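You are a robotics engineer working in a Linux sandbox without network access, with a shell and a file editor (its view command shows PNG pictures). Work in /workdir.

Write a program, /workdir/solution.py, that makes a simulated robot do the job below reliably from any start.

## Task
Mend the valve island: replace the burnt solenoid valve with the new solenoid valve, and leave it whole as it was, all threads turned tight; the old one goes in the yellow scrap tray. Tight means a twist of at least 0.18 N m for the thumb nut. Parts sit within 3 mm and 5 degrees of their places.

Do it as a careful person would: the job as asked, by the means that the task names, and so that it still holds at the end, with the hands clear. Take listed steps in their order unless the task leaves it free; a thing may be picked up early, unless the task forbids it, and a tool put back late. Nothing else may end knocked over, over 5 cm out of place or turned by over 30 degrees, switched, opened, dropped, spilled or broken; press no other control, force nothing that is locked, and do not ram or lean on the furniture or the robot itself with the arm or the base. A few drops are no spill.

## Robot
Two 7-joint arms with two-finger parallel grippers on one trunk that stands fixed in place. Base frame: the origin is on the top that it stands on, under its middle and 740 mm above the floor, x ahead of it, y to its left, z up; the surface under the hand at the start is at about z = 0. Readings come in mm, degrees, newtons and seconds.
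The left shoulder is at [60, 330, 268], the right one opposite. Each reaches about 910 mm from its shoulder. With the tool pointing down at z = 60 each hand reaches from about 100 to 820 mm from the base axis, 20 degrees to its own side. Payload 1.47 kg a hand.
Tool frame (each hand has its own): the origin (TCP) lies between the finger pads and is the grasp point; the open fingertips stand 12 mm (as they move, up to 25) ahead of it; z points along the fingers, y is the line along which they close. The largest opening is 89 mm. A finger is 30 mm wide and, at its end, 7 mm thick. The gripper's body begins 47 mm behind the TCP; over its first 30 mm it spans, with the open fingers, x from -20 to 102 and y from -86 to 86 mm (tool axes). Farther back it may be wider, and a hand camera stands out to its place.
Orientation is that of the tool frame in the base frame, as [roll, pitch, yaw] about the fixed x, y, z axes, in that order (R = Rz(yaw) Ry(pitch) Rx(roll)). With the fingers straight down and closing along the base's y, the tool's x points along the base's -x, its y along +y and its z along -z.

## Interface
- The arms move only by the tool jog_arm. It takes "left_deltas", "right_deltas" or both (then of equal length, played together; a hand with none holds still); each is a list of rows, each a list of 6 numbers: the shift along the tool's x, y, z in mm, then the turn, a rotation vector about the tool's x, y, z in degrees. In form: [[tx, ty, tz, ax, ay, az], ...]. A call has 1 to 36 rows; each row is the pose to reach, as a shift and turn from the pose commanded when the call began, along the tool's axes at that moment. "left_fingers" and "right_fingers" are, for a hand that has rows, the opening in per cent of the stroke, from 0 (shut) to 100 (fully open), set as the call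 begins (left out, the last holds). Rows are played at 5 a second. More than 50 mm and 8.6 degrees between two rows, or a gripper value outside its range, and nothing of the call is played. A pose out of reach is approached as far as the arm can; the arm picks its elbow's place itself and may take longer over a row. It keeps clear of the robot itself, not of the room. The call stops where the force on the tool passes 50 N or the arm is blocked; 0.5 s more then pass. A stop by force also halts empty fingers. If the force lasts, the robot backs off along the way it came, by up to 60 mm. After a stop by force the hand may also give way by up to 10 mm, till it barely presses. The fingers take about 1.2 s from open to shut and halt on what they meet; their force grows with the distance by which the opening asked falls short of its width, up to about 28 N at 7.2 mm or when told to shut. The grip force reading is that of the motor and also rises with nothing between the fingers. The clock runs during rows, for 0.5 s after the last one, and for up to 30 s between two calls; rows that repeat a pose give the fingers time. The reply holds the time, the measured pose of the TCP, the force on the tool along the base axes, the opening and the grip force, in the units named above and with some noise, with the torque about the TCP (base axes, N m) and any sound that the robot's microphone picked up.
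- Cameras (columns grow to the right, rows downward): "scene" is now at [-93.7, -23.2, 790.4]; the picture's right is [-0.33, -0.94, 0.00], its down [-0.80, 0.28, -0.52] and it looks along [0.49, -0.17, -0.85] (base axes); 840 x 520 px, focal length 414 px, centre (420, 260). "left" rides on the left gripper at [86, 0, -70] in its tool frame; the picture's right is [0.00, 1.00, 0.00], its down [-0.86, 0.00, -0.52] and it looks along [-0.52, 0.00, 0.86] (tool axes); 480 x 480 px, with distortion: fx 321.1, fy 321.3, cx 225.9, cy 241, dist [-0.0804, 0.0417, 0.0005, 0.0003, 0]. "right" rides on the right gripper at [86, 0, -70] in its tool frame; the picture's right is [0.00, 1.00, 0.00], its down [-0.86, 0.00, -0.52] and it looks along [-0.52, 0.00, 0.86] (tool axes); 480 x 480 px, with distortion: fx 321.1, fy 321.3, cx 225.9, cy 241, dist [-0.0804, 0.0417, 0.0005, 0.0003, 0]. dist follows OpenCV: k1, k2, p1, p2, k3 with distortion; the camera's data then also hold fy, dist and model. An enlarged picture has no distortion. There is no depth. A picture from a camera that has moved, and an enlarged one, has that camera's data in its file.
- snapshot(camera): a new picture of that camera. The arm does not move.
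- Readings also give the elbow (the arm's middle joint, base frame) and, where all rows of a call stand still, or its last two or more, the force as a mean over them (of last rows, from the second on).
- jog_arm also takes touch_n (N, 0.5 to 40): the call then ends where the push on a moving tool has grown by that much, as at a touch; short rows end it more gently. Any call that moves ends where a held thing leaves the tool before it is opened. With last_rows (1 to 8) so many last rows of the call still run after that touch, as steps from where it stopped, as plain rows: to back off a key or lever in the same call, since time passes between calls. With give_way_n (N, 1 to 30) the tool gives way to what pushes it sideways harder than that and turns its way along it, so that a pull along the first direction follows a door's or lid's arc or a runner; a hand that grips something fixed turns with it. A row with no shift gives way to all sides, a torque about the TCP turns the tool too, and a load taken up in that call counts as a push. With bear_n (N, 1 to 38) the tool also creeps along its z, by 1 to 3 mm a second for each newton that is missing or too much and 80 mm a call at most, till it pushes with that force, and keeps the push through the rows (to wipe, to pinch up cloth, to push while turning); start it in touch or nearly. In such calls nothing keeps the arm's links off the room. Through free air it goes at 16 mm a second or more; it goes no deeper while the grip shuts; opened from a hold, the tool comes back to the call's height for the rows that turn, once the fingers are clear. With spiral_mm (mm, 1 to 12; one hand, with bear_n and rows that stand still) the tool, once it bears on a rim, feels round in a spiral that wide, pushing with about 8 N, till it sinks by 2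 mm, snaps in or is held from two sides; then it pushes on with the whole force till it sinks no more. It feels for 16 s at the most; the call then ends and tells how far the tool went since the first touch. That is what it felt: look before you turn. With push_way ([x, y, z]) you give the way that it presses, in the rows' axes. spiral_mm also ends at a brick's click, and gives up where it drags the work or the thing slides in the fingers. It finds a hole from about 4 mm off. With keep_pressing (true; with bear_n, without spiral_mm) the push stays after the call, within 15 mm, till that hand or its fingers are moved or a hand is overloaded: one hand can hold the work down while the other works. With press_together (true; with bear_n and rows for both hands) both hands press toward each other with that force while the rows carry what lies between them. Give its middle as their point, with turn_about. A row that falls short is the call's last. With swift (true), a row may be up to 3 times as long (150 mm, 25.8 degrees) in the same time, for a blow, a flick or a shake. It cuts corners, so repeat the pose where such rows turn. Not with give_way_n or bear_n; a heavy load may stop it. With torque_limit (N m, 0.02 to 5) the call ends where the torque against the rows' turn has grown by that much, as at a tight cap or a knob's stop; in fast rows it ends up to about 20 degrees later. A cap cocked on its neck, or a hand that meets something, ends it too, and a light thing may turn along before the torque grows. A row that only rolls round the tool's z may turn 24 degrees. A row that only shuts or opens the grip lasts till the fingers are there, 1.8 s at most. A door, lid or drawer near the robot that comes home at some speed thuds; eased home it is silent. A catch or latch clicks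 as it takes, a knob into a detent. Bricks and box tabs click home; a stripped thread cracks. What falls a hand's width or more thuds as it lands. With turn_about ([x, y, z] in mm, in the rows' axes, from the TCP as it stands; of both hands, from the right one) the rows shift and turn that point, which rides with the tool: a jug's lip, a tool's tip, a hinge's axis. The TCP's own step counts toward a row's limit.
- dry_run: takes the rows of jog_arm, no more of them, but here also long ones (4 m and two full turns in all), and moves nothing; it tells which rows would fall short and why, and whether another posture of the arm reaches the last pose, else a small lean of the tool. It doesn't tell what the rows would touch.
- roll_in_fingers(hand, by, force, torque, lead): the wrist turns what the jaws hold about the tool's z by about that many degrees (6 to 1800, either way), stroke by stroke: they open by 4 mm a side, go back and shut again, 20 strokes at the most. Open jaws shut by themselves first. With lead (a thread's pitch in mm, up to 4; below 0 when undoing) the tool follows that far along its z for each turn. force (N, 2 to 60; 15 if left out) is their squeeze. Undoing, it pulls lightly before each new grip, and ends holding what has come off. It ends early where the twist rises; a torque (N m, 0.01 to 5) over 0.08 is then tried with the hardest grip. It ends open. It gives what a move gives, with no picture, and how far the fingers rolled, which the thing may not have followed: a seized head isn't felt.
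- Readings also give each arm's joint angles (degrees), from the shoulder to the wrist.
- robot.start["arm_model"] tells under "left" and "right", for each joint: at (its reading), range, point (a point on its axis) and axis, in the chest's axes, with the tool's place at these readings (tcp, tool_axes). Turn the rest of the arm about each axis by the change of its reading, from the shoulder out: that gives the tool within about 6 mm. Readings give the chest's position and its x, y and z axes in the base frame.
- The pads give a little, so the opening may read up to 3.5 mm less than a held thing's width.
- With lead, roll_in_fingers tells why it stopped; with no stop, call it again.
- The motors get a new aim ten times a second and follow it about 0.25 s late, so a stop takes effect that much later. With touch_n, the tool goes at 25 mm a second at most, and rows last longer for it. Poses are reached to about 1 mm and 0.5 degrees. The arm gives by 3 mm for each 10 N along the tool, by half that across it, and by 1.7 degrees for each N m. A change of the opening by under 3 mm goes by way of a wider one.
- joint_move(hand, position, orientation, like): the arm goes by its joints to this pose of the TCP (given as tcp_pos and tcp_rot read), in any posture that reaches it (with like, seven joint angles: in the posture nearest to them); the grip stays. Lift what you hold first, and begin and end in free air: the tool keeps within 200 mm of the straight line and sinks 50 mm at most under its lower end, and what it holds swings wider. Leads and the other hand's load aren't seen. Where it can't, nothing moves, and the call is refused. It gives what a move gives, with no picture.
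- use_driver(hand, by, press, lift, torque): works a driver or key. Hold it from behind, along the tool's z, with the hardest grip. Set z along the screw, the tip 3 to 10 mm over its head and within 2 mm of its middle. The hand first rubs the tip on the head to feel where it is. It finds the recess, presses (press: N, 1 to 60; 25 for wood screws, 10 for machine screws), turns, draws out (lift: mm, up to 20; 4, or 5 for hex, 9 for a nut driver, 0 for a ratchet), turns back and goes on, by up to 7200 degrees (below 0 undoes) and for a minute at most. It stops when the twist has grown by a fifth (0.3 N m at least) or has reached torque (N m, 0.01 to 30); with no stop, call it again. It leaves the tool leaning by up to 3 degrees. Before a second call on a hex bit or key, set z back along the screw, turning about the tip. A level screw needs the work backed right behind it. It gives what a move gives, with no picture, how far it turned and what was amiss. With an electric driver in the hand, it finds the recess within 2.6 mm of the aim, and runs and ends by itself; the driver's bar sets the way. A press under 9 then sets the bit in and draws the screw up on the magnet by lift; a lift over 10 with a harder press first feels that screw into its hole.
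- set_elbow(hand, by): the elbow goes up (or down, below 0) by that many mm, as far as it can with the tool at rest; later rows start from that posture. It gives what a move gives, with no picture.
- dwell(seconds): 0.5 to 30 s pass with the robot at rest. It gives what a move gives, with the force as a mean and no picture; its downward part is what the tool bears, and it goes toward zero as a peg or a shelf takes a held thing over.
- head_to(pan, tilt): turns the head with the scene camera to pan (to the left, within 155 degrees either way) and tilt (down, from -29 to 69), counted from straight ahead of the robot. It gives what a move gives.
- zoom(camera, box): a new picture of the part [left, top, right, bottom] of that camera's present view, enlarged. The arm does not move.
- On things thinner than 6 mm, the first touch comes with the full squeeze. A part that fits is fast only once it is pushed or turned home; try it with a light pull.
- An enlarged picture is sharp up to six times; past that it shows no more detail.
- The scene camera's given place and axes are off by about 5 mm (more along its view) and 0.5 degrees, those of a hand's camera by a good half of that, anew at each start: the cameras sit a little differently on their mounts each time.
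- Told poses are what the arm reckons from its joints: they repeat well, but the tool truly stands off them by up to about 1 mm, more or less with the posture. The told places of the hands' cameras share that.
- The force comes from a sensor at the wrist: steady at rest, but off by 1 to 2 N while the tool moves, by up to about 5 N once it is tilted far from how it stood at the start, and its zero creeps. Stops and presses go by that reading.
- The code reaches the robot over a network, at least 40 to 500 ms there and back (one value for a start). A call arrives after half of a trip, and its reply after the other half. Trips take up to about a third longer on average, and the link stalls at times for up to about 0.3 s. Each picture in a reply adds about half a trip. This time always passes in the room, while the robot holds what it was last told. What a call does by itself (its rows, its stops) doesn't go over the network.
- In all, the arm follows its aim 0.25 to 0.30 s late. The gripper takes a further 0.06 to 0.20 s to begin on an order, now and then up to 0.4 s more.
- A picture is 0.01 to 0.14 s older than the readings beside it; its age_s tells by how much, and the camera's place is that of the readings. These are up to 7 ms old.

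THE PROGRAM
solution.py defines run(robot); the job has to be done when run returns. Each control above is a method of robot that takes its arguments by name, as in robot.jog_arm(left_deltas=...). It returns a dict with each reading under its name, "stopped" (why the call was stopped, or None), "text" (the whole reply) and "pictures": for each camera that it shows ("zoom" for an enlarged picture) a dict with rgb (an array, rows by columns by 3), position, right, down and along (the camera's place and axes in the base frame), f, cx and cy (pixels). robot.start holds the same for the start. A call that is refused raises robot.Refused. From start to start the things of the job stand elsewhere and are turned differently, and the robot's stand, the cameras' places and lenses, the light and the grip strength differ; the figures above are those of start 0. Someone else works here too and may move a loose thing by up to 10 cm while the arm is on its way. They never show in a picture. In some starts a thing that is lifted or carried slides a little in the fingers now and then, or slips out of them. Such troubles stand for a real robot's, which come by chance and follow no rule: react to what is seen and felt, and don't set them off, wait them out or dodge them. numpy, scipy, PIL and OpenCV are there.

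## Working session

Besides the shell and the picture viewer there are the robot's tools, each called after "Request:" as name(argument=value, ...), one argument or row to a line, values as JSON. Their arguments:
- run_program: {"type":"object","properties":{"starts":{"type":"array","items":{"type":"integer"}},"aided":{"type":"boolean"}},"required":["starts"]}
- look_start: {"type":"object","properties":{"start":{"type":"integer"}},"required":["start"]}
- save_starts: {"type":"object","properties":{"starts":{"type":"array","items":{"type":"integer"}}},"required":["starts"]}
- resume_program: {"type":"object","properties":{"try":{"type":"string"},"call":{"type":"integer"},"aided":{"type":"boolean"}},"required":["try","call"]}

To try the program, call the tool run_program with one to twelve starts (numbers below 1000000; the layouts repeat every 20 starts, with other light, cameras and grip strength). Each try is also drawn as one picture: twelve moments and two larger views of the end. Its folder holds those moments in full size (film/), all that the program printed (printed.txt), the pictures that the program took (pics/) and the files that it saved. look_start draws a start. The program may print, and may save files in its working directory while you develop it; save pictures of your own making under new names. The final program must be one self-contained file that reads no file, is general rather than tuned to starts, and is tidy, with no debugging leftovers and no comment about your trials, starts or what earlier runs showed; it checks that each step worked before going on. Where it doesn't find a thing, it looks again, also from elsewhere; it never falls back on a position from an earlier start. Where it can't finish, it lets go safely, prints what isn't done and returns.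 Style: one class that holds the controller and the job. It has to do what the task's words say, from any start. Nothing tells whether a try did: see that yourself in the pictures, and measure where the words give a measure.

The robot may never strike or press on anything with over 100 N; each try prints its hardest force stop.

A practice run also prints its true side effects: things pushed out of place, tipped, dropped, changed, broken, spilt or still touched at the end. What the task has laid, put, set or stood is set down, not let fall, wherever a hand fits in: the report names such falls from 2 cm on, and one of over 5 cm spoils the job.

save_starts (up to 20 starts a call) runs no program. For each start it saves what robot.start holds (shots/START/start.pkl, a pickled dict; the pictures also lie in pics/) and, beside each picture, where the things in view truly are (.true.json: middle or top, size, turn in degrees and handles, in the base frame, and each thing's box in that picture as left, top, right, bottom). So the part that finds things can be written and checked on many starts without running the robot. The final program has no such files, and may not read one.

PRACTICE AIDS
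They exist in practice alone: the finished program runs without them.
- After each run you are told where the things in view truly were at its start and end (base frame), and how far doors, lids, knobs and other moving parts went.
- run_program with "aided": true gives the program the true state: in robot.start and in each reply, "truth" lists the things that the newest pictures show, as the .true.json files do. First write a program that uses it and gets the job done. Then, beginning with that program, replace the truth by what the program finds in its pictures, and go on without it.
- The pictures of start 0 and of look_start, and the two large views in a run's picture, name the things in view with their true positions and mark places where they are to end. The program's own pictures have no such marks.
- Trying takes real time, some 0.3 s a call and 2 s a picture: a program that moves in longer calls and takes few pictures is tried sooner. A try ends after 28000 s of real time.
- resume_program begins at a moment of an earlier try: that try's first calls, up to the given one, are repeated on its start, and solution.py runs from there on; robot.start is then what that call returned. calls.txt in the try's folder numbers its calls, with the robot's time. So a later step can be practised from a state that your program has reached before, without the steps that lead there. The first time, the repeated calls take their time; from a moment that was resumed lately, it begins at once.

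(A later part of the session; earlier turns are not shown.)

```bash
cd /workdir && cat src/a_head.py src/b_motion.py
```

```text
"""Mend the valve island: swap the burnt solenoid valve for the new one.

Lengths are in mm, angles in degrees, and poses are 4 x 4 matrices in the base frame.
The island's frame lies on the table under the middle of the clamp bar, with x from
valve A to valve E and y toward the contact bridge. A part's frame lies under its foot.
"""
import heapq
import itertools

import cv2
import numpy as np
from scipy.optimize import least_squares
from scipy.spatial.transform import Rotation

inv = np.linalg.inv
norm = np.linalg.norm


def frame(x=0.0, y=0.0, z=0.0, rx=0.0, ry=0.0, rz=0.0):
    """The pose made of a shift and a rotation vector."""
    pose = np.eye(4)
    pose[:3, :3] = cv2.Rodrigues(np.radians([rx, ry, rz], dtype=float))[0]
    pose[:3, 3] = x, y, z
    return pose


def unframe(pose):
    return np.r_[pose[:3, 3], Rotation.from_matrix(pose[:3, :3]).as_rotvec(degrees=True)]


def apply(pose, points):
    return np.asarray(points, float) @ pose[:3, :3].T + pose[:3, 3]


def raised(pose, by):
    return frame(z=by) @ pose


def backed(tool, by):
    """A tool's pose drawn upward in the plane of its fingers."""
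    way = [0, 0, 1] - tool[:3, 1] * tool[2, 1]
    return frame(*by * way / norm(way)) @ tool


def tilt(pose):
    return np.degrees(np.arccos(np.clip(pose[2, 2], -1, 1)))


def wrap(angle):
    return (angle + 180.0) % 360.0 - 180.0


def bearing(vector):
    return np.degrees(np.arctan2(vector[1], vector[0]))


def block(low, high, bevel=0.0):
    """The corners of a box with bevelled edges."""
    low, high = np.array(low, float), np.array(high, float)
    signs = np.array(list(itertools.product((-1, 1), repeat=3)))
    halves = [(high - low) / 2 - bevel * (1 - axis) for axis in np.eye(3)]
    return np.unique(np.vstack([(low + high) / 2 + signs * half for half in halves]), axis=0)


def drum(x, y, *rings):
    """The points of upright circles, each given as (radius, height)."""
    turn = np.linspace(0, 2 * np.pi, 24, endpoint=False)
    return np.vstack([np.c_[x + r * np.cos(turn), y + r * np.sin(turn), 0 * turn + z] for r, z in rings])


def moved(shape, pose):
    return [(hue, apply(pose, points), solid) for hue, points, solid in shape]


def corners(shape):
    return np.vstack([points for _, points, _ in shape])


def landed(shape, pose):
    """A shape's pose let down onto the table."""
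    return raised(pose, -apply(pose, corners(shape))[:, 2].min())


def beads(start, end, radius, count=5):
    """A row of spheres, each as (x, y, z, radius)."""
    return np.c_[np.linspace(start, end, count), np.full(count, radius)]


def lowest(pose, spheres):
    return (apply(pose, spheres[:, :3])[:, 2] - spheres[:, 3]).min()


def tip_reach(opening):
    """How far the fingertips stand ahead of the TCP."""
    return np.interp(opening, (0, 20, 40, 62, 89), (24.6, 25.2, 24.0, 20.4, 12.4))


def gripper(opening):
    """Spheres that cover a hand and its camera, in the tool's frame."""
    half, tip = opening / 2, tip_reach(opening)
    finger = np.array([(15, half, tip, 0), (15, half + 7, tip, 0), (10, half + 3, tip - 5, 5), (7, half + 6, tip - 22, 9)])
    knuckles = [(0, half + 16, tip - 42, 13), (0, half + 14, -35, 16), (0, half + 22, -62, 22)]
    side = np.vstack([finger, finger * [-1, 1, 1, 1], knuckles, (78, 22, -72, 26)])
    return np.vstack([side, side * [1, -1, 1, 1], beads((0, 0, -105), (0, 0, -250), 52, 4)])


# A shape is a list of convex marks, its body first: (what sets it off from its surround, its points, is it solid).
YELLOW, RED, BLUE, LIGHT, DARK, ANY = range(6)
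SLOTS = {"valve A": -64, "valve B": -32, "valve C": 0, "valve D": 32, "valve E": 64}
NUTS = ("nut at A", "nut at E")
VALVES = ("new valve", "burnt valve")
LONG = ("bridge", "bar")


def valve_shape(body_hue, coil_hue):
    return [(body_hue, block((-10, -28, 9.5), (10, 28, 33), 1.5), True),
            (coil_hue, block((-10, 6, 33), (10, 28, 49), 1.5), True),
            (LIGHT, block((-5.6, 13, 49.2), (-2.4, 21, 49.2)), False),
            (LIGHT, block((2.4, 13, 49.2), (5.6, 21, 49.2)), False),
            (YELLOW, drum(0, -14, (4, 1), (4, 9), (3, 0)), True),
            (YELLOW, drum(0, 14, (3, 1), (3, 9), (2, 0)), True)]


NUT = [(YELLOW, drum(0, 0, (11.6, 4), (12.6, 5), (12.6, 14), (11.6, 15)), True),
       (DARK, drum(0, 0, (3.2, 15)), False),
       (ANY, drum(0, 0, (7, 0), (7, 4)), True),
       (DARK, drum(0, 0, (3.2, 0)), False)]
SHAPES = {
    "bridge": [(ANY, block((-96, -10, 10), (96, 10, 28), 2), True),
               (YELLOW, drum(-88, 0, (3, 1), (3, 10), (2, 0)), True),
               (YELLOW, drum(88, 0, (2, 1), (2, 10), (1.2, 0)), True)]
              + [(YELLOW, drum(x + 7, 0, (2, 28.2)), False) for x in SLOTS.values()]
              + [(LIGHT, block((x - 10, -6, 28), (x + 2, 6, 28)), False) for x in SLOTS.values()],
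    "bar": [(ANY, block((-124, -8, 0), (124, 8, 6), 0.6), True),
            (RED, block((-25, -6, 6), (25, 6, 22), 2.5), True)]
           + [(DARK, drum(x, 0, (3.5, 5.5)), False) for x in (-112, 112)],
    NUTS[0]: NUT,
    NUTS[1]: NUT,
    "new valve": valve_shape(BLUE, DARK),
    "burnt valve": valve_shape(RED, ANY),
    "tray": [(YELLOW, np.vstack([drum(x, y, (10, 30), (4, 0)) for x in (-58.5, 58.5) for y in (-68.5, 68.5)]), True)],
    "leaflet": [(LIGHT, block((-210, 0, 0), (210, 2, 310)), True)],
}
HOMES = {"bridge": frame(0, 29, 64), "bar": frame(0, 0, 58), NUTS[0]: frame(-112, 0, 64), NUTS[1]: frame(112, 0, 64),
         **{name: frame(x, 12, 25) for name, x in SLOTS.items()}}
SHAPES["island"] = (moved(SHAPES["bridge"], HOMES["bridge"]) + moved(SHAPES["bar"][1:2], HOMES["bar"])
                    + moved(NUT[:2], HOMES[NUTS[0]]) + moved(NUT[:2], HOMES[NUTS[1]]))
SHAPES["valve row"] = [mark for name in SLOTS for mark in moved(valve_shape(ANY, ANY)[:4], HOMES[name])]

# The boxes that a thing fills, each as its lowest and its highest corner.
SOLIDS = {name: np.array([(points.min(0), points.max(0)) for _, points, solid in shape if solid])
          for name, shape in SHAPES.items()}
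SOLIDS.update(dict.fromkeys(SLOTS, SOLIDS["new valve"]))
SOLIDS["tray"] = np.array([((-69, -79, 0), (69, 79, 4)), ((-69, -79, 0), (-58, 79, 30)), ((58, -79, 0), (69, 79, 30)),
                           ((-69, -79, 0), (69, -68, 30)), ((-69, 68, 0), (69, 79, 30))])
SOLIDS["manifold"] = np.array([((-130, -26, 0), (130, 54, 34)), ((-150, -16, 0), (150, 44, 4)), ((-69, 54, 0), (69, 112, 26)),
                               ((-95, 20, 34), (-81, 38, 74)), ((-116, -4, 34), (-108, 4, 78)),
                               ((81, 20, 34), (95, 38, 74)), ((108, -4, 34), (116, 4, 78))])
SOLIDS["holder"] = np.array([((-300, -23, 0), (-240, 67, 16))])    # in the island's frame
LEVELS = (0, 34, 60, 74)    # the heights on which a fallen part may come to rest

# For each part: the TCP's height over its foot in the grip, its width between the fingers,
# and how far over its seat it first meets the island.
GRIPS = {"bridge": (38.5, 20, 10), "bar": (34.5, 12, 20),
         **dict.fromkeys(NUTS, (28, 25, 14)), **dict.fromkeys(VALVES, (39.5, 56, 9))}

# The ways in which each part can lie on the table, upright first.
FACES = [frame(rx=rx, ry=ry) for rx, ry in ((0, 0), (90, 0), (-90, 0), (180, 0), (0, 90), (0, -90))]
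RESTS = {name: [landed(SHAPES[name], face) for face in faces]
         for names, faces in ((LONG, FACES[:4]), (NUTS, FACES + [frame(rx=42)]), (VALVES, FACES + [frame(rx=155)]))
         for name in names}


def extent(name):
    """Points over the box that a part fills."""
    low, high = SOLIDS[name][:, 0].min(0), SOLIDS[name][:, 1].max(0)
    return np.vstack([np.linspace((low[0], y, z), (high[0], y, z), 21)
                      for y in np.linspace(low[1], high[1], 3) for z in (low[2], high[2])])


def least_turned(name, pose, last):
    """The bar is alike from both ends and a nut is round: their x is taken to be as it last was, or level."""
    if name == "bar" and pose[:3, 0] @ last[:3, 0] < 0:
        return pose @ frame(rz=180)
    if name in NUTS:
        way = np.cross(pose[:3, 2], (0, 0, 1)) if abs(pose[2, 2]) < 0.9 else last[:3, 0]
        return pose @ frame(rz=bearing(way @ pose[:3, :3]))
    return pose


def lookalikes(name, pose):
    """The poses in which the bridge's row of lamps looks much as it does in this one."""
    steps = ((-32, 0), (32, 0), (-18, 180), (14, 180), (46, 180)) if name == "bridge" else ()
    return [pose @ frame(x, rz=turn) for x, turn in steps]


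HANDS = ("left", "right")
OTHER = {"left": "right", "right": "left"}
DOWN = frame(rx=180)    # the tool pointing down, with its camera toward x
PADS = frame(z=18)      # the middle of a grip in the tool's frame
WRIST_TURN = 140        # how far the last joint is turned either way
HOVER = 55              # how far over a grip the hand stands to look
TRAY_FLOOR = 4
TURNING_HEIGHT = 33     # of the TCP over a nut's seat while it turns the nut
PITCH = 1.0             # of the nuts' thread
THREAD = 5.7            # how far a nut rises before it is off its thread
TIGHT, FIRM = 0.25, 0.45    # the twists (N m) that a nut has to withstand, and that it is given at most
DOUBT = 5               # how far a hand's camera may sit from its told place
LIKELY = 0.45           # the share of a thing's outline that a picture has to show


class ValveIslandMender:
    """The controller and the job.

    A step that cannot be done raises RuntimeError. A part that gets away, and has to be looked for
    and taken anew, raises InterruptedError.
    """

    def __init__(self, robot):
        self.robot = robot
        self.reading = dict(robot.start)
        self.aim = {hand: self.tool(hand) for hand in HANDS}        # the commanded poses
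        self.lenses, self.mount = {}, {}        # each camera's whole view, and its pose on what carries it
        for camera, picture in robot.start["pictures"].items():
            self.note_camera(camera, picture)
        self.hand = self.worker = HANDS[0]      # the hand now in use, and the one that works on the island
        self.island = np.eye(4)
        self.lies = {}                          # the pose of each thing that is not in the hand
        self.homes = {}                         # the pose of each part in its seat
        self.held, self.width = None, 0.0
        self.grip = self.seems = np.eye(4)      # the held part's pose in the tool's frame, and how a picture showed it
        self.cells, self.bare = None, None      # a grid over the table, and where it was seen to be empty


    # ------------------------------------------------------------------ moving

    def call(self, control, **arguments):
        reply = getattr(self.robot, control)(**arguments)
        self.reading.update(reply)
        return reply

    def read(self, name, hand=None):
        return np.array(self.reading[f"{hand or self.hand}_{name}"], float)

    def tool(self, hand=None):
        """The measured pose of a hand."""
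        pose = frame(*self.read("tcp_pos", hand))
        pose[:3, :3] = Rotation.from_euler("xyz", self.read("tcp_rot", hand), degrees=True).as_matrix()
        return pose

    def rows(self, poses):
        return {self.hand + "_deltas": [unframe(inv(self.aim[self.hand]) @ pose).tolist() for pose in poses]}

    def play(self, poses, opening=None, **options):
        """Take the tool through these poses, with the fingers at an opening. Tells whether it got to the last."""
        if opening is not None:
            options[self.hand + "_fingers"] = float(np.clip((opening + 0.6) / 0.9, 0, 100)) if opening else 0
        for first in range(0, len(poses), 36):
            part = poses[first:first + 36]
            reply = self.call("jog_arm", **self.rows(part), **options)
            short = reply["stopped"] or "out of reach" in reply["text"]
            self.aim[self.hand] = self.tool() if short or "bear_n" in options else part[-1]
            self.check_held()
            if short:
                return False
        return True

    def line(self, goal, step=40.0):
        start = self.aim[self.hand]
        way = unframe(inv(start) @ goal)
        count = int(max(norm(way[:3]) / step, norm(way[3:]) / 8)) + 1
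        return [start @ frame(*way * share) for share in np.arange(1, count + 1) / count]

    def move(self, goal, step=40.0, opening=None):
        """Go straight to a pose through free air. Tells whether the arm reaches it."""
        there = self.play(self.line(goal, step) + [goal], opening)
        if self.reading["stopped"]:
            raise InterruptedError("The hand met something on its way.")
        return there

    def feel(self, by, force, step=2.0):
        """Go up or down until the push has grown by a force. Tells whether it has."""
        start = self.aim[self.hand]
        goal = backed(start, by)
        if self.play(self.line(goal, step) + [goal], touch_n=force):
            return False
        self.aim[self.hand] = backed(start, (self.tool() - start)[:3, 3] @ (goal - start)[:3, 3] / by)
        return True

    def weigh(self, pose):
        """Go to a pose close by, and tell the upward force on the tool at rest there."""
        self.play(self.line(pose, 2.0) + [pose] * 3)
        return self.read("ft_force")[2]

    def fingers(self, opening):
        self.play([self.aim[self.hand]], opening)

    def check_held(self):
        stop = str(self.reading.get("stopped"))
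        if self.held and ("left the tool" in stop or self.read("opening") < max(self.width - 5, self.width / 2)):
            name, self.held = self.held, None
            self.lies[name] = landed(SHAPES[name], self.tool() @ self.grip)
            raise InterruptedError(f"The {name} slipped out of the fingers.")

    def ways(self, start, angles, goal):
        """The clear ways from a pose and its posture to a goal, lowest first: straight up, by the joints, straight down.

        Each is given as the poses before and after the move by the joints, and the posture after it.
        """
        final = self.posture(self.hand, goal)
        for height in (0, 70, 95, 115, 135, 160, 200, 260, 340, 450) if final is not None else ():
            first, last = (raised(pose, max(0.0, height - pose[2, 3])) for pose in (start, goal))
            ends = self.posture(self.hand, first, angles), self.posture(self.hand, last)
            if (ends[0] is not None and ends[1] is not None
                    and all(self.clearance_in_passing(turn) > (12 if self.held else 6) for turn in np.linspace(*ends, 16))
                    and all(self.clearance_from_robot(self.hand, turn) > 0
                            for turn in np.linspace(ends, (angles, final), 6, endpoint=False).reshape(-1, 7))):
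                yield first, last, ends[1]

    def reach(self, goal, detours=(0.5, 0, 1)):
        """Go to a pose by a clear way, if need be with a detour high in front of the arm. Tells whether there is one."""
        start = self.aim[self.hand]
        for first, last, angles in self.ways(start, self.read("joint angles"), goal):
            if (first[2, 3] <= self.aim[self.hand][2, 3] or self.move(first)) and self.swing(last, angles):
                return last[2, 3] <= goal[2, 3] or self.move(goal)
        for share in detours:
            azimuth = self.azimuth(start) + share * wrap(self.azimuth(goal) - self.azimuth(start))
            hub = frame(*self.base(), rz=azimuth) @ frame(310, 0, 220) @ DOWN
            if self.room(hub) > 12 and any(self.ways(hub, self.posture(self.hand, hub), goal)) and self.reach(hub, ()):
                return self.reach(goal, ())
        return False

    def travel(self, goal):
        if not self.reach(goal):
            raise RuntimeError("there is no clear way for the arm")

    def swing(self, goal, angles):
        """Go to a pose by the joints. Tells whether the robot takes that order."""
        turn = Rotation.from_matrix(goal[:3, :3]).as_euler("xyz", degrees=True)
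        try:
            reply = self.call("joint_move", hand=self.hand, position=goal[:3, 3].tolist(),
                              orientation=turn.tolist(), like=angles.tolist())
        except self.robot.Refused:
            return False
        self.aim[self.hand] = self.tool() if reply["stopped"] else goal
        self.check_held()
        if reply["stopped"]:
            raise InterruptedError("The hand met something on its way.")
        return True

    def park(self, hand):
        """Draw a hand up high toward the place where it began, out of the way and out of the head's view."""
        self.hand = hand
        way = (self.robot.start[hand + "_tcp_pos"] - self.base()) * [1, 1, 0]
        goal = frame(*self.base() + 280 * way / norm(way) + [0, 0, 590])
        if self.lies:
            self.travel(goal @ frame(rz=bearing(way)) @ DOWN)
        else:
            goal[:3, :3] = self.aim[hand][:3, :3]
            self.move(goal, 48)

    # ------------------------------------------------------------------ the arms and the room around them

    def base(self, hand=None):
        return np.array(self.robot.start["arm_model"][hand or self.hand]["point"][0]) * [1, 1, 0]

    def azimuth(self, pose, hand=None):
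        return bearing(pose[:3, 3] - self.base(hand))

    def links(self, hand, angles):
        """The tool's pose, and each joint's place and axis, at these joint angles."""
        arm = self.robot.start["arm_model"][hand]
        pose = frame(*self.robot.start["chest position"])
        places, axes = [], []
        for place, axis, turn in zip(np.array(arm["point"]), np.array(arm["axis"]), angles - arm["at"]):
            places.append(apply(pose, place))
            axes.append(pose[:3, :3] @ axis)
            spin = frame(0, 0, 0, *axis * turn)
            spin[:3, 3] = place - spin[:3, :3] @ place
            pose = pose @ spin
        tool = frame(*arm["tcp"])
        tool[:3, :3] = np.transpose(arm["tool_axes"])
        return pose @ tool, np.array(places), np.array(axes)

    def posture(self, hand, goal, near=None):
        """Joint angles that reach a pose, or None: those nearest to some given ones, else with the elbow on top."""
        arm = self.robot.start["arm_model"][hand]
        sense, azimuth = np.sign(arm["axis"][0][2]), self.azimuth(goal @ frame(z=-200), hand)
        angles = near
        if near is None:
            angles = np.array([sense * azimuth, -20, 0, 130, 0, 70, sense * wrap(azimuth - bearing(goal[:3, 0]))])
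        for _ in range(40):
            tool, places, axes = self.links(hand, angles)
            error = np.r_[(goal - tool)[:3, 3] / 200, np.radians(unframe(goal @ inv(tool))[3:])]
            if norm(error) < 2e-3:
                low, high = np.transpose(arm["range"])
                turned = near is None and abs(angles[6]) > WRIST_TURN + 4
                return None if turned or np.any(angles < low + 2) or np.any(angles > high - 2) else angles
            slopes = np.vstack([np.cross(axes, tool[:3, 3] - places).T / 200, axes.T])
            slopes[:, 2] *= near is not None
            step = slopes.T @ np.linalg.solve(slopes @ slopes.T + 1e-4 * np.eye(6), error)
            angles = angles + np.degrees(step) * min(1.0, 0.3 / np.abs(step).max())
        return None

    def bulk(self, hand, angles, spheres):
        """Spheres that cover an arm: its column, its links, and these ones that ride on the tool."""
        tool, places, axes = self.links(hand, angles)
        shoulder, elbow, wrist = places[1], places[3], places[4]
        column = np.vstack([beads(self.base(hand), shoulder, 55), beads(shoulder, shoulder - 80 * axes[1], 55, 2)])
        links = np.vstack([beads(shoulder - 40 * axes[1], elbow, 62), beads(elbow, wrist, 55, 7)])
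        return column, links, np.c_[apply(tool, spheres[:, :3]), spheres[:, 3]]

    def gaps(self, points, name):
        """How far each point is from a thing."""
        local = apply(inv(self.lies[name]), points)[..., None, :]
        return norm(local - np.clip(local, SOLIDS[name][:, 0], SOLIDS[name][:, 1]), axis=-1).min(-1)

    def clearance_from_robot(self, hand, angles, spheres=gripper(89)):
        """How near an arm with these spheres on its tool comes to the other arm, the head's stand or its own column."""
        other = OTHER[hand]
        column, links, riders = self.bulk(hand, angles, spheres)
        robot = np.vstack([*self.bulk(other, self.read("joint angles", other), gripper(self.read("opening", other))),
                           beads((0, 0, 25), (0, 0, 115), 47, 3),
                           beads((0, 0, 120), self.mount["scene"][:3, 3], 22, 20)])
        return min((norm(mine[:, None, :3] - theirs[:, :3], axis=2) - mine[:, 3:] - theirs[:, 3]).min()
                   for mine, theirs in ((np.vstack([links, riders]), robot), (riders, column)))

    def clearance(self, hand, angles, spheres, without=None):
        """How near such an arm comes to the things, all but one, or to the rest of the robot."""
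        arm = np.vstack(self.bulk(hand, angles, spheres)[1:])
        gaps = [(self.gaps(arm[:, :3], name) - arm[:, 3]).min() for name in self.lies if name != without]
        return min(gaps + [self.clearance_from_robot(hand, angles, spheres)])

    def clearance_in_passing(self, angles):
        """The clearance of the arm in use with what it holds, also from the table."""
        spheres = gripper(self.read("opening"))
        if self.held:
            spheres = np.vstack([spheres, np.pad(apply(self.grip, extent(self.held)), ((0, 0), (0, 1)))])
        return min(self.clearance(self.hand, angles, spheres), lowest(self.links(self.hand, angles)[0], spheres))

    def room(self, pose):
        """The clearance of the arm in use with the tool passing a pose; far below zero if it cannot get there."""
        angles = self.posture(self.hand, pose)
        return -999.0 if angles is None else self.clearance_in_passing(angles)

    def room_to_grip(self, hand, pose, opening, name):
        """The clearance of an arm that has its open fingers round a part."""
        angles = self.posture(hand, pose)
        return -999.0 if angles is None else self.clearance(hand, angles, gripper(opening), name)
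```

```bash
cd /workdir && cat src/d_find.py; cat tmp/t46.py; cat tmp/x_drop.py
```

```text
    def look(self, name=None, pose=None, margin=12.0, camera=None):
        """A new view from the hand in use or from the head: enlarged round a thing, if one is named."""
        camera = camera or self.hand
        lens = self.lenses[camera]
        box = np.r_[0, 0, lens["size"]]
        if name:
            seen = apply(inv(self.carrier(camera) @ self.mount[camera]) @ pose, corners(SHAPES[name]))
            pixels = np.clip(self.project(lens, seen), 0, lens["size"])
            half = np.ptp(pixels, axis=0).max() / 2 + margin * lens["f"] / max(seen[:, 2].mean(), 50)
            half = np.clip(half, 45, lens["size"].min() / 2)
            middle = np.clip((pixels.min(0) + pixels.max(0)) / 2, half, lens["size"] - half)
            box = np.r_[middle - half, middle + half]
        reply = self.call("zoom", camera=camera, box=[int(edge) for edge in box])
        view = self.make_view(reply["pictures"]["zoom"], camera)
        if self.held and name != self.held:
            view["hiding"] += [(self.tool() @ self.grip, box + [[-1], [1]]) for box in SOLIDS[self.held]]
        if "manifold" in self.lies:
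            view["hiding"].append((self.island, SOLIDS["manifold"][0] + [[1], [-1]]))
        if "tray" in self.lies and name != "tray":
            view["hiding"] += [(self.lies["tray"], wall + [[1], [-1]]) for wall in SOLIDS["tray"][1:]]
        return view

    # ------------------------------------------------------------------ finding

    def seated(self, name, pose):
        """Whether a part that lies so is in its seat, or on the way into it."""
        if name not in self.homes:
            return False
        offset = inv(self.homes[name]) @ pose
        return norm(offset[:2, 3]) < 4 and -3 < offset[2, 3] < GRIPS[name][2] - 2 and tilt(offset) < 10

    def plausible(self, name, pose):
        """Whether a thing can lie so: in its seat, or where no other one is, and on the table or on something level."""
        points = apply(pose, corners(SHAPES[name]))
        others = [other for other in self.lies if other != name]
        foot = points[:, 2].min()
        borne = name == "island" or -4 < foot < 6 or foot > 0 and any(
            self.gaps(points, other).min() < 20 for other in others if other != "leaflet")
        middle = points.mean(0)
        core = middle if name in LONG else (points + middle) / 2
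        free = all(self.gaps(core if other in SLOTS else middle, other).min() > 2 for other in others)
        return self.seated(name, pose) or borne and free

    def unexplained(self, name, view):
        """A view with the colours wiped out wherever it shows another thing than this one."""
        mask = np.zeros(view["size"][::-1], np.uint8)
        for other in self.lies.keys() - {name}:
            for low, high in SOLIDS[other]:
                seen = apply(inv(view["camera"]) @ self.lies[other], block(low - 3, high + 3))
                if seen[:, 2].min() > 15:
                    cv2.fillConvexPoly(mask, cv2.convexHull(self.project(view, seen).astype(np.int32)), 1)
        return {**view, "channels": view["channels"] * np.float32([[1, 1, 1, 1], [0, 0, 0, 1]])[mask]}

    def conjectures(self, name, view, rests, around, radius, count):
        return [guess for rest in rests for guess in self.guesses(view, SHAPES[name], rest, around, radius, count)
                if self.plausible(name, guess)]

    @staticmethod
    def propped(name, pose):
        """By how much a part's corners stand off the nearest way of lying flat on the table."""
        return min(np.abs(apply(pose - rest, corners(SHAPES[name]))[:, 2]).max() for rest in RESTS[name])

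    def identify(self, name, views, rests, guess, finest):
        """The pose of a thing near a guess that the views bear out best, and how well. Lying flat is the likelier."""
        shape = SHAPES[name]
        reaches = (25, 20, 12, 6, 4) if name == "tray" else (10, 5, 2.5, finest)

        def freed(pose):
            return self.fit_pose(views, shape, pose, pose @ frame(*corners(shape).mean(0)), (8,) * 6, (10,) + reaches)

        shown = views[:2] + [self.unexplained(name, views[-1])] * bool(rests[1:])
        guesses = [pose for view in shown
                   for pose in self.conjectures(name, view, rests, guess[:3, 3], 60, 2 if rests[1:] else 4)]
        if rests[1:] and name in self.homes and norm((guess - self.homes[name])[:2, 3]) < 60:
            guesses += [raised(self.homes[name], by) for by in range(0, GRIPS[name][2] + 1, 5)]
        fits = self.fit_flat(views, shape, [guess] + guesses, reaches)
        if rests[1:]:
            askew = [freed(pose) for pose, _ in fits[:5]]
            askew += [freed(pose) for pose in lookalikes(name, max(askew, key=lambda fit: fit[1])[0])]
            fits = ([(pose, score - (0.07 if self.propped(name, pose) > 3 else 0.25)) for pose, score in askew]
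                    + [(pose, score) for pose, score in fits if self.propped(name, pose) < 0.1])
        return max(fits, key=lambda fit: fit[1] * self.plausible(name, fit[0]))

    def shortlist(self, name, view, rests, near, wrong):
        """The likeliest poses of a thing in a view, but the wrong ones.

        It counts for a pose if its colours belong to no other thing, if it lies on the table, and if it is near another.
        """
        ranked = []
        for bonus, shown in ((0.3, self.unexplained(name, view)), (0, view)):
            guesses = [guess for rest in rests for guess in
                       self.conjectures(name, shown, [rest], self.island[:3, 3], 1000, 30)[:2 if rests[1:] else 8]]
            for pose, score in self.fit_flat([view], SHAPES[name], guesses + [near] * (near is not None), (8, 3)):
                aloft = apply(pose, corners(SHAPES[name]))[:, 2].min() > 6
                far = 0 if near is None else norm((pose - near)[:2, 3])
                ranked.append((score + bonus - 0.1 * aloft - far / 1500, pose))
        kept = list(wrong)
        for _, pose in sorted(ranked, key=lambda entry: -entry[0]):
            if self.plausible(name, pose) and all(norm((pose - other)[:3, 3]) > 35 for other in kept):
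                kept.append(pose)
        return kept[len(wrong):][:6]

    def recognise(self, name, camera, rests=(np.eye(4),), near=None, wrong=()):
        """Look for a thing, and closer at each likely place but the wrong ones. Returns its pose, or None."""
        for guess in self.shortlist(name, self.look(camera=camera), rests, near, wrong):
            pose, score = self.identify(name, [self.look(name, guess, 40, camera)], rests, guess,
                                        1.8 if camera == "scene" else 1.2)
            if score > (0.35 if name == "island" else LIKELY) and self.plausible(name, pose):
                return pose
        return None

    def stations(self, place, height, leans):
        """Poses from which the hand's camera looks down on a place, each from another side."""
        for heading in (0, 120, -120, 60, -60, 180):
            spot = frame(*place[:3, 3] * [1, 1, 0.5], rz=self.azimuth(place) + heading)
            poses = [spot @ frame(ry=-lean) @ frame(z=height) @ DOWN for lean in leans]
            yield from itertools.islice((pose for pose in poses if self.room(pose) > 15), 1)

    def examine(self, name, rests, guess):
        """Look at a part from several sides to see how it lies. Returns its pose, or None if it is not that part."""
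        views = []
        for station in self.stations(guess, 210 if name in LONG else 160, (-10, 10, 35)):
            if len(views) < 3 and self.reach(station):
                views.append(self.look(name, guess, 25))
        if len(views) < 2:
            return guess
        pose, score = self.identify(name, views, rests, guess, 1.0)
        return pose if score > LIKELY else None

    def verify(self, name):
        """From over a loose part, see where it is now. Returns its pose, or None if the picture does not show it."""
        believed = self.lies[name]
        view = self.look(name, believed, 25)
        guesses = ([believed] + lookalikes(name, believed)
                   + self.conjectures(name, view, [frame(*-believed[:2, 3]) @ believed], believed[:3, 3], 110, 3))
        doubt = 0 if self.hand == self.worker else DOUBT
        fits = [self.fit_flat([view], SHAPES[name], [guess], (12, 8, 4, 2.5, 1.5, 0.8), doubt)[0] for guess in guesses]
        pose, score = max(fits[:1] + [(pose, score - 0.1) for pose, score in fits[1:]], key=lambda fit: fit[1])
        return least_turned(name, self.levelled(view, pose, believed[2, 3]), believed) if score > LIKELY else None

    def viewpoints(self, place):
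        """Bring cameras to bear on a place and then on all of the table, naming each when it is ready."""
        if place is not None:
            for station in itertools.islice(self.stations(place, 230, (10, -20, 35)), 3):
                if self.reach(station):
                    yield self.hand
        yield "scene"
        for turn in (0, -50, 50, -100, 100):
            if self.overlook(turn):
                yield self.hand
        self.park(self.hand)
        yield from self.head_round()

    def head_round(self):
        """Turn the head from side to side, beginning where it is, naming its camera each time it is ready."""
        yield "scene"
        for pan in (0, -50, 50, 100, -100):
            self.call("head_to", pan=pan, tilt=58)
            self.note_camera("scene", self.call("snapshot", camera="scene")["pictures"]["scene"])
            yield "scene"

    def overlook(self, turn):
        """Hold the hand's camera high over the table, so far round from the island. Tells whether that is possible."""
        pose = frame(*self.base(), rz=self.azimuth(self.island) + turn) @ frame(330, 0, 310, ry=-20) @ DOWN
        return self.room(pose) > 20 and self.reach(pose)

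    def search(self, name):
        """Find a thing that is not where it was thought to be, or whose place is not known yet."""
        self.use(self.worker)
        last, wrong = self.lies.get(name), []
        rests = [raised(rest, level) for level in LEVELS for rest in RESTS[name]] if name in RESTS else [np.eye(4)]
        for camera in self.viewpoints(last):
            guess = self.recognise(name, camera, rests, last, wrong)
            if guess is None:
                continue
            pose = self.examine(name, rests, guess) if name in RESTS else guess
            if pose is not None:
                self.lies[name] = least_turned(name, pose, last)
                return
            wrong.append(guess)
        raise RuntimeError(f"the {name} is nowhere to be seen")

    def find_island(self):
        for camera in self.head_round():
            pose = self.recognise("island", camera)
            if pose is not None:
                return self.set_island(pose)
        raise RuntimeError("the valve island is nowhere to be seen")

    def set_island(self, pose):
        self.island = self.lies["manifold"] = self.lies["holder"] = pose
        self.homes = {name: pose @ home for name, home in HOMES.items()}
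        self.lies.update(self.homes)

    def find_leaflet(self, view):
        """Find the leaflet that leans behind the island, by its light face against the table."""
        across, up = np.linspace(-200, 200, 14), np.linspace(15, 150, 5)
        rim = np.vstack([np.c_[across, 0 * across, 0 * across, 0 * across, 0 * across, -np.ones(14)]]
                        + [np.c_[0 * up + 210 * side, 0 * up, up, 0 * up + side, 0 * up, 0 * up] for side in (-1, 1)])
        pairs = np.array([rim[:, :3] - 8 * rim[:, 3:], rim[:, :3] + 8 * rim[:, 3:]])
        leans = [frame(rz=turn) @ frame(rx=-27) for turn in range(-30, 31, 3)]
        places = np.array(list(itertools.product(range(-300, 301, 10), range(90, 301, 10), [0])))
        points = np.array([apply(lean, pairs) for lean in leans])[:, None] + places[:, None, None]
        pixels = self.project(view, apply(inv(view["camera"]) @ self.island, points))
        light = self.sample(view, pixels)[..., LIGHT]
        contrast = np.clip(light[:, :, 0] - light[:, :, 1], -0.3, 0.8).mean(2)
        turn, place = np.unravel_index(contrast.argmax(), contrast.shape)
        if contrast.max() > 0.3:
            guess = self.island @ frame(*places[place]) @ leans[turn]
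            self.lies["leaflet"] = self.fit_flat([view], SHAPES["leaflet"], [guess], (12, 8))[0][0]

    def note_table(self, view):
        """Mark the cells that look like the table round the island as bare."""
        seen = apply(inv(view["camera"]), self.cells)
        pixels = self.project(view, seen)
        shown = self.in_picture(view, pixels) & (seen[..., 2] > 50)
        colour = self.sample(view, pixels)
        known = shown & (self.bare if self.bare.any() else np.abs(self.gaps(self.cells, "manifold") - 70) < 40)
        if known.sum() > 30:
            self.bare |= shown & np.all(np.abs(colour - np.median(colour[known], axis=0)) < [0.3, 0.3, 0.3, 0.6], axis=-1)

    def inspect_island(self, turn):
        """Views of the island from several sides, all turned so far, and those in which it was found with its pose there."""
        stations = [(180, -10, 29, 200, "bridge"), (180, 0, 29, 135, "bridge"), (180, -112, 0, 150, NUTS[0]),
                    (90, 0, 20, 190, "bridge"), (-90, 0, 38, 190, "bridge"),
                    (0, 112, 0, 150, NUTS[1]), (0, 0, 29, 135, "bridge"), (0, 10, 29, 200, "bridge")]
        views, sightings = [], []
        for heading, x, y, z, name in stations:
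            station = self.island @ frame(x, y, z, rz=heading + turn) @ DOWN
            if self.room(station) < 8 or not self.reach(station):
                continue
            views.append(self.look(name, self.homes[name], 16 if sightings else 30))
            if name == "bridge":
                guesses = [self.island] + self.guesses(views[-1], SHAPES["island"], np.eye(4), self.island[:3, 3], 70, 2)
                pose, score = self.fit_flat(views[-1:], SHAPES["island"], guesses, (10, 6, 3, 1.5), DOUBT)[0]
                if score > LIKELY:
                    sightings.append((views[-1], pose))
                    pose = self.levelled(views[-1], pose, 0)
                    self.set_island(frame(*(pose - self.island)[:3, 3] / len(sightings)) @ self.island
                                    if sightings[1:] else pose)
        return views, sightings

    def calibrate(self, views, sightings):
        """Work out the island's pose and the hand camera's true place. Tells whether the views bear them out."""
        if len(sightings) < 3:
            return False
        spread, spots = np.array([3, 3, 3, 0.3, 0.3, 0.3, 10, 10, 3]), block((-60, 0, 80), (60, 30, 90))

        def model(x, view):
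            return self.island @ frame(x[6], x[7], rz=x[8]), view["camera"] @ frame(*x[:6])

        def pixels(view, pose, camera):
            return self.project(view, apply(inv(camera) @ pose, spots)).ravel() * 150 / view["f"]

        def misfit(x):
            return np.concatenate([pixels(view, *model(x, view)) - pixels(view, pose, view["camera"])
                                   for view, pose in sightings] + [x / spread])

        rough = least_squares(misfit, 0 * spread, loss="soft_l1").x
        x, score = self.fit(views, SHAPES["island"], lambda x, view: model(x + rough, view), spread, (4, 2.5, 1.5, 0.8, 0.8))
        if score < 0.7:
            return False
        self.mount[self.hand] = self.mount[self.hand] @ frame(*(x + rough)[:6])
        self.set_island(model(x + rough, views[0])[0])
        return True

    def survey(self):
        """Learn where everything is."""
        for hand in HANDS:
            self.park(hand)
        self.find_island()
        self.hand = self.worker = min(HANDS, key=lambda hand: norm(self.base(hand) - self.island[:3, 3]))
        grid = np.mgrid[-600:601:10, -380:161:10, 0:1][..., 0].transpose(1, 2, 0)
        self.cells, self.bare = apply(self.island, grid), np.zeros(grid.shape[:2], bool)
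        view = self.look(camera="scene")
        self.find_leaflet(view)
        self.note_table(view)
        for name in ("new valve", "tray"):
            pose = self.recognise(name, "scene")
            if pose is not None:
                self.lies[name] = pose
        glimpsed = self.island
        if not any(self.calibrate(*self.inspect_island(turn)) for turn in (0, 20, -20)):
            raise RuntimeError("the valve island cannot be measured")
        shift = frame(*(self.island - glimpsed)[:3, 3])
        self.mount["scene"] = shift @ self.mount["scene"]
        self.cells = apply(shift, self.cells)
        self.lies.update({name: shift @ self.lies[name] for name in ("leaflet", "new valve", "tray") if name in self.lies})
        for turn in (-45, 45):
            if self.overlook(turn):
                self.note_table(self.look())
        for name in ("new valve", "tray"):
            if name not in self.lies:
                self.search(name)

    def find_burnt_valve(self):
        """Find the one valve in the row that is not blue, and its seat."""
        self.use(self.worker)
        tops = np.array([[(x + dx, y, 58) for dx in (-5, 0, 5) for y in (-12, -4, 4, 12)] for x in SLOTS.values()])
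        for heading, x in ((0, 0), (180, 0), (0, 30), (180, -30)):
            if not self.reach(self.island @ frame(x, 5, 150, rz=heading) @ DOWN):
                continue
            view = self.look("valve row", self.island)
            row = self.fit_pose([view], SHAPES["valve row"], self.island, self.island, (1, 1, 0, 0, 0, 0), (4, 2.5, 1.5, 0.8))[0]
            blue = np.median(self.sample(view, self.project(view, apply(inv(view["camera"]) @ row, tops)))[..., BLUE], axis=1)
            if np.sum(blue < 0.4 * np.median(blue)) == 1:
                slot = list(SLOTS)[blue.argmin()]
                del self.lies[slot]
                self.lies["burnt valve"] = self.homes["burnt valve"] = self.homes["new valve"] = row @ HOMES[slot]
                return
        raise RuntimeError("no valve looks burnt")

import os; os.environ['OMP_NUM_THREADS']=os.environ['OPENBLAS_NUM_THREADS']='1'
exec(open('/workdir/tmp/st.py').read())
import collections
runs={}
for f in sorted(glob.glob('/workdir/runs/0[34]*/state4.pkl')):
    r=f.split('/')[-2]; runs[int(r.split('start')[1])%20]=r
def prep(k):
    s=state(runs[k],4); s.lies['holder']=s.island; s.lies.pop('bar',None); s.hand=OTHER[s.worker]; s.held='bar'; s.width=16
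    way=(s.robot.start[s.worker+'_tcp_pos']-s.base(s.worker))*[1,1,0]
    s.reading[s.worker+'_joint angles']=s.posture(s.worker,frame(*s.base(s.worker)+280*way/norm(way)+[0,0,590])@frame(rz=bearing(way))@DOWN)
    return s
def one(k):
    s=prep(k); out=[]
    for grip in (inv(frame(55,0,2)@frame(z=25)@DOWN), inv(frame(55,0,3)@frame(ry=30)@frame(z=25)@DOWN), inv(frame(55,0,3)@frame(rz=180)@frame(ry=-15)@frame(z=25)@DOWN)):
        s.grip=grip; name='bar'; rest=s.best_rest(); holds=sorted(s.holds(name,rest),key=lambda h:h[0])[:2]; n=collections.Counter()
        for place in s.bare_places(name):
            if norm(place[:3,3]-s.base())>830: continue
            pose=place@rest
            if s.room_to_grip(s.hand,pose@inv(s.grip),s.width+14,name)>18 and any(s.room_to_grip(s.worker,pose@h,w+14,name)>18 for _,h,w,_ in holds):
                n[int(round(bearing((inv(s.island)@place)[:3,0])))%180]+=1
        out.append(dict(n))
    return k,runs[k],s.worker,out
if __name__=='__main__':
    from multiprocessing import Pool
    for r in Pool(2).imap(one,sorted(runs),1): print(r,flush=True)


DevBase = Dev
class Dev(DevBase):
    """practice only: lets parts go at random moments to exercise the recovery"""
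    SALT, CHANCE, ONLY = 4, 0.4, None
    plan = None
    def carry(s, name, deliver):
        if not hasattr(s, "rng"):
            s.rng = np.random.default_rng([s.SALT, int(abs(s.mount["scene"][0, 3]) * 100)])
        want = s.rng.random() < s.CHANCE and (s.ONLY is None or s.step in s.ONLY)
        s.plan = min(1.0, s.rng.uniform(0.1, 1.1)) if want else None
        return super().carry(name, deliver)
    def swing(s, goal, angles):
        if s.held and s.plan:
            share, s.plan = s.plan, None
            a = s.read("joint angles") * (1 - share) + angles * share
            super().swing(goal if share == 1 else s.links(s.hand, a)[0], a)
            s.log.write(f"     DROP {s.held} at {s.part(s.tool() @ s.grip)}\n"); print("drop", s.step, s.held)
            s.call("jog_arm", **s.rows([s.aim[s.hand]] * 2), **{s.hand + "_fingers": float(min(100, (s.width + 5) / 0.9))})
            s.call("jog_arm", **s.rows([s.aim[s.hand]]), **{s.hand + "_fingers": 0})
            s.check_held()
        return super().swing(goal, angles)
```

```bash
cd /workdir && cat tmp/ed.py && cat tmp/st.py && cat src/z_dev.py && cat runs/049_start403/printed.txt
```

```text
def sub(f,a,b):
    f='/workdir/src/'+f; s=open(f).read(); assert s.count(a)==1,(f,a,s.count(a)); open(f,'w').write(s.replace(a,b))
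def redef(f,name,new):
    import re
    f='/workdir/src/'+f; s=open(f).read()
    m=re.search(r'^(    @staticmethod\n)?    def '+name+r'\(.*?(?=^    def |^    @|^    # ---|^def |\Z)',s,re.S|re.M); assert m,name
    open(f,'w').write(s[:m.start()]+(new.strip('\n')+'\n\n' if new else '')+s[m.end():])
exec(open('/workdir/tmp/vt.py').read())
import re
def state(run,step):
    s=ValveIslandMender(FakeRobot(0)); st=pickle.load(open(f'/workdir/runs/{run}/state{step}.pkl','rb'))
    s.robot.start=st.pop('start'); s.reading=st.pop('was'); s.__dict__.update(st)
    return s


# ================= development wrapper (not part of the final program)
import pickle, re, sys, time, traceback
np.set_printoptions(precision=2, suppress=True, linewidth=200)
TRUE = {"bridge": "contact bridge", "bar": "clamp bar", "new valve": "new solenoid valve", "burnt valve": "burnt solenoid valve",
        NUTS[0]: "thumb nut", NUTS[1]: "thumb nut", "tray": "scrap tray", "island": "clamp bar"}
QUIET = ("<module>", "run", "mend", "<lambda>", "play", "carry", "run_path", "_run_module_code", "_run_code", "_run_module_as_main", "go", "<genexpr>", "call", "<listcomp>")


class Dev(ValveIslandMender):
    n = 0
    def __init__(s, robot):
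        s.log = open("log.txt", "w", buffering=1); s.last_pic = None; s.k = 0; s.mute = 0; s.cpu = time.process_time()
        super().__init__(robot)
    def loc(s, pose):
        u = inv(s.island) @ pose
        return f"{u[:3, 3].round(1)} h{bearing(u[:3, 0]):.1f} t{np.degrees(np.arccos(min(1, abs(u[2, 2])))):.1f}"
    def part(s, pose):
        u = inv(s.island) @ pose
        return f"{u[:3, 3].round(1)} x{u[:3, 0].round(2)} z{u[:3, 2].round(2)}"
    def call(s, control, **a):
        who = "/".join(dict.fromkeys(f.name for f in traceback.extract_stack()[:-1] if f.name not in QUIET))
        s.n += 1
        cpu = time.process_time() - s.cpu
        if cpu > 3: s.log.write(f"     cpu {cpu:.1f}\n")
        try:
            r = super().call(control, **a)
        except Exception as e:
            s.log.write(f"#{s.n} {who} {control} REFUSED {e}\n"); s.cpu = time.process_time(); raise
        if control in ("zoom", "snapshot"):
            p = dict(next(iter(r["pictures"].values()))); c = a["camera"]
            p.update(tool=s.tool(c) if c in HANDS else None, opening=s.reading.get(c + "_opening"), mount=s.mount[c], truth=r.get("truth"),
                     lies=dict(s.lies), held=s.held, grip=s.grip, island=s.island)
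            s.last_pic = p; s.k = 0
            ok, p2 = cv2.imencode(".png", p["rgb"]); pickle.dump({**p, "rgb": p2}, open(f"v{s.n:03d}.pkl", "wb"))
            s.log.write(f"#{s.n} {who} {c} {a.get('box')}\n")
        else:
            extra = " | ".join(l for l in r["text"].split("\n") if l and not l.startswith(("left_", "right_", "clock", "chest", "head", "truth")) and "allow a turn" not in l)
            extra = re.sub(r"stopped in row (\d+) \([a-z]+ hand\): the (force|torque)[^|]*", r"STOP\1 \2 ", extra)
            tr = [t for t in r.get("truth") or [] if t["name"] == TRUE.get(s.held)]
            if tr and s.held:
                c = corners(SHAPES[s.held]); mid = apply(s.tool() @ s.grip, (c.min(0) + c.max(0)) / 2)
                t = min(tr, key=lambda t: norm(t["centre"] - mid)); extra = f"held{(s.tool()[:3, :3].T @ (t['centre'] - mid)).round(0)} tilt{t['tilt']} " + extra
            if "stroke" in who and "torque_limit" in a:
                extra += " yaw " + str([t["yaw"] for t in r.get("truth") or [] if t["name"] == "thumb nut" and norm(t["centre"][:2] - s.tool()[:2, 3]) < 20]) + f" grip {s.read('grip_force')}"
            o = {k.split("_")[-1] if "fingers" in k else k: (round(v, 2) if isinstance(v, float) else v) for k, v in a.items() if "deltas" not in k and k not in ("position", "orientation", "like", "hand", "push_way")}
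            s.log.write(f"#{s.n} t{r['clock']:.0f} {who} {s.hand[0]} {o or ''} {s.loc(s.tool())} F{(s.island[:3, :3].T @ s.read('ft_force')).round(1)} Tz{s.read('ft_torque')[2]} op{s.read('opening')} {extra[:170]}\n")
        s.cpu = time.process_time()
        return r
    def note(s, view, shape, guess, pose, score, kind):
        if s.mute: return
        name = next((k for k, v in SHAPES.items() if v is shape), "?")
        t = [t for t in (s.last_pic or {}).get("truth") or [] if t["name"] == TRUE.get(name)]
        c = corners(shape); mid = apply(pose, (c.min(0) + c.max(0)) / 2) if name != "island" else apply(pose, [0, 0, 69])
        err = ""
        if t:
            t = min(t, key=lambda t: norm(mid - t["centre"])); err = f" err{(s.island[:3, :3].T @ (mid - t['centre'])).round(1)} truetilt{t['tilt']}"
        s.log.write(f"     {kind} {name} {score:.2f} d{unframe(inv(guess) @ pose).round(1)} at {s.part(pose)}{err}\n")
        s.k += 1
        if s.k == 1 or score > s.best:
            s.best = score
            im = s.last_pic["rgb"][:, :, ::-1].copy()
            e = s.edges(view, shape, pose, 1.2); px = s.project(view, apply(inv(view["camera"]) @ pose, e["places"]))
            for q, c, m in zip(px, e["clear"], e["miss"]):
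                cv2.circle(im, (int(q[0] * 16), int(q[1] * 16)), 20, (0, 255, 0) if c > .5 and abs(m) < .64 else (255, 0, 255), -1, cv2.LINE_AA, 4)
            cv2.putText(im, f"{s.n} {name} {score:.2f}", (5, 20), 0, .6, (0, 0, 255), 2); cv2.imwrite(f"f{s.n:03d}.jpg", im)
    def muted(s, f, *a):
        s.mute += 1
        try: return f(*a)
        finally: s.mute -= 1
    def fit_flat(s, views, shape, guesses, *a):
        r = s.muted(super().fit_flat, views, shape, guesses, *a)
        if r: s.note(views[-1], shape, guesses[0], *r[0], "flat")
        return r
    def fit_pose(s, views, shape, guess, *a):
        r = super().fit_pose(views, shape, guess, *a); s.note(views[-1], shape, guess, *r, "pose"); return r
    def identify(s, name, views, rests, guess, *a):
        r = s.muted(super().identify, name, views, rests, guess, *a); s.note(views[-1], SHAPES[name], guess, *r, f"ident{len(views)}"); return r
    def calibrate(s, *a):
        r = super().calibrate(*a); s.log.write(f"     mount {unframe(s.mount[s.hand])} island {unframe(s.island)} {r}\n"); return r
    def approach(s, name, least):
        r = super().approach(name, least)
        if r is None: s.log.write(f"     grasp {name} NONE\n"); return r
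        s.log.write(f"     grasp {name} {s.hand} hold{r[0][:3, 3].round(1)} z{r[0][:3, 2].round(2)} y{r[0][:3, 1].round(2)} w{r[1]:.0f} gap{r[2]:.0f} fit {r[3]}\n"); return r
    def regard(s):
        g = s.grip; super().regard()
        s.log.write(f"     regard {s.held} {'SLID ' + str(unframe(s.grip @ inv(g))) if s.grip is not g else 'still'}\n")
    def verify(s, name):
        b = s.lies[name]; r = s.muted(super().verify, name)
        t = [t for t in (s.last_pic or {}).get("truth") or [] if t["name"] == TRUE.get(name)]
        if r is None: s.log.write(f"     verify {name} NONE\n"); return r
        c = corners(SHAPES[name]); mid = apply(r, (c.min(0) + c.max(0)) / 2)
        err = min((s.island[:3, :3].T @ (mid - t["centre"]) for t in t), key=norm, default=np.zeros(3)).round(1)
        s.log.write(f"     verify {name} {s.hand} d{unframe(inv(b) @ r).round(1)} at {s.part(r)} err{err}\n"); return r
    def search(s, name):
        super().search(name); s.log.write(f"     FOUND {name} {s.part(s.lies[name])}\n")
    SKIP = 0
    def steps(s):
        def wrapped(i, step):
            def go():
                state = {k: v for k, v in s.__dict__.items() if k not in ("robot", "log", "last_pic", "reading", "cpu")}
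                state["start"] = {k: v for k, v in s.robot.start.items() if k not in ("pictures", "truth")}
                state["was"] = {k: v for k, v in s.reading.items() if k not in ("pictures", "truth", "text")}
                pickle.dump(state, open(f"state{i}.pkl", "wb")); s.log.write(f"STEP {i} after call {s.n}\n")
                s.step = i
                try: step()
                except Exception as e:
                    s.log.write("FAILED " + repr(e) + " " + " ".join(f"{f.name}:{f.lineno}" for f in traceback.extract_tb(e.__traceback__)) + "\n")
                    state.update({k: v for k, v in s.__dict__.items() if k in state}, was={k: v for k, v in s.reading.items() if k not in ("pictures", "truth", "text")})
                    pickle.dump(state, open("state99.pkl", "wb")); raise
            return go
        return [(w, wrapped(i, f)) for i, (w, f) in enumerate(super().steps())][s.SKIP:]
    def resume(s, blob, skip):
        import base64, zlib
        state = pickle.loads(zlib.decompress(base64.b64decode(blob)))
        class Proxy:
            def __getattr__(p, k, r=s.robot): return getattr(r, k)
        s.robot = Proxy(); s.robot.start = state.pop("start"); s.reading = {**state.pop("was"), **s.reading}; s.__dict__.update(state); s.SKIP = skip


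RESUME = None


def run(robot):
    if RESUME:
        robot.start.setdefault("pictures", {})
    import builtins
    globals()["print"] = lambda *a: None if a[0] == "Done:" else builtins.print(*a)
    d = Dev(robot)
    if RESUME:
        d.resume(*RESUME)
    d.mend()
Done: look round
Done: take the contact bridge off
Done: take the nut at A off
Done: take the nut at E off
The bar slipped out of the fingers.
The bar slipped out of the fingers.
Stopped: there is no room for the bar. Not done: take the clamp bar off; find the burnt valve; put the burnt valve in the tray; plug the new valve in; lay the clamp bar on; tighten the nut at A; tighten the nut at E; plug the contact bridge on.
there is no room for the bar
```

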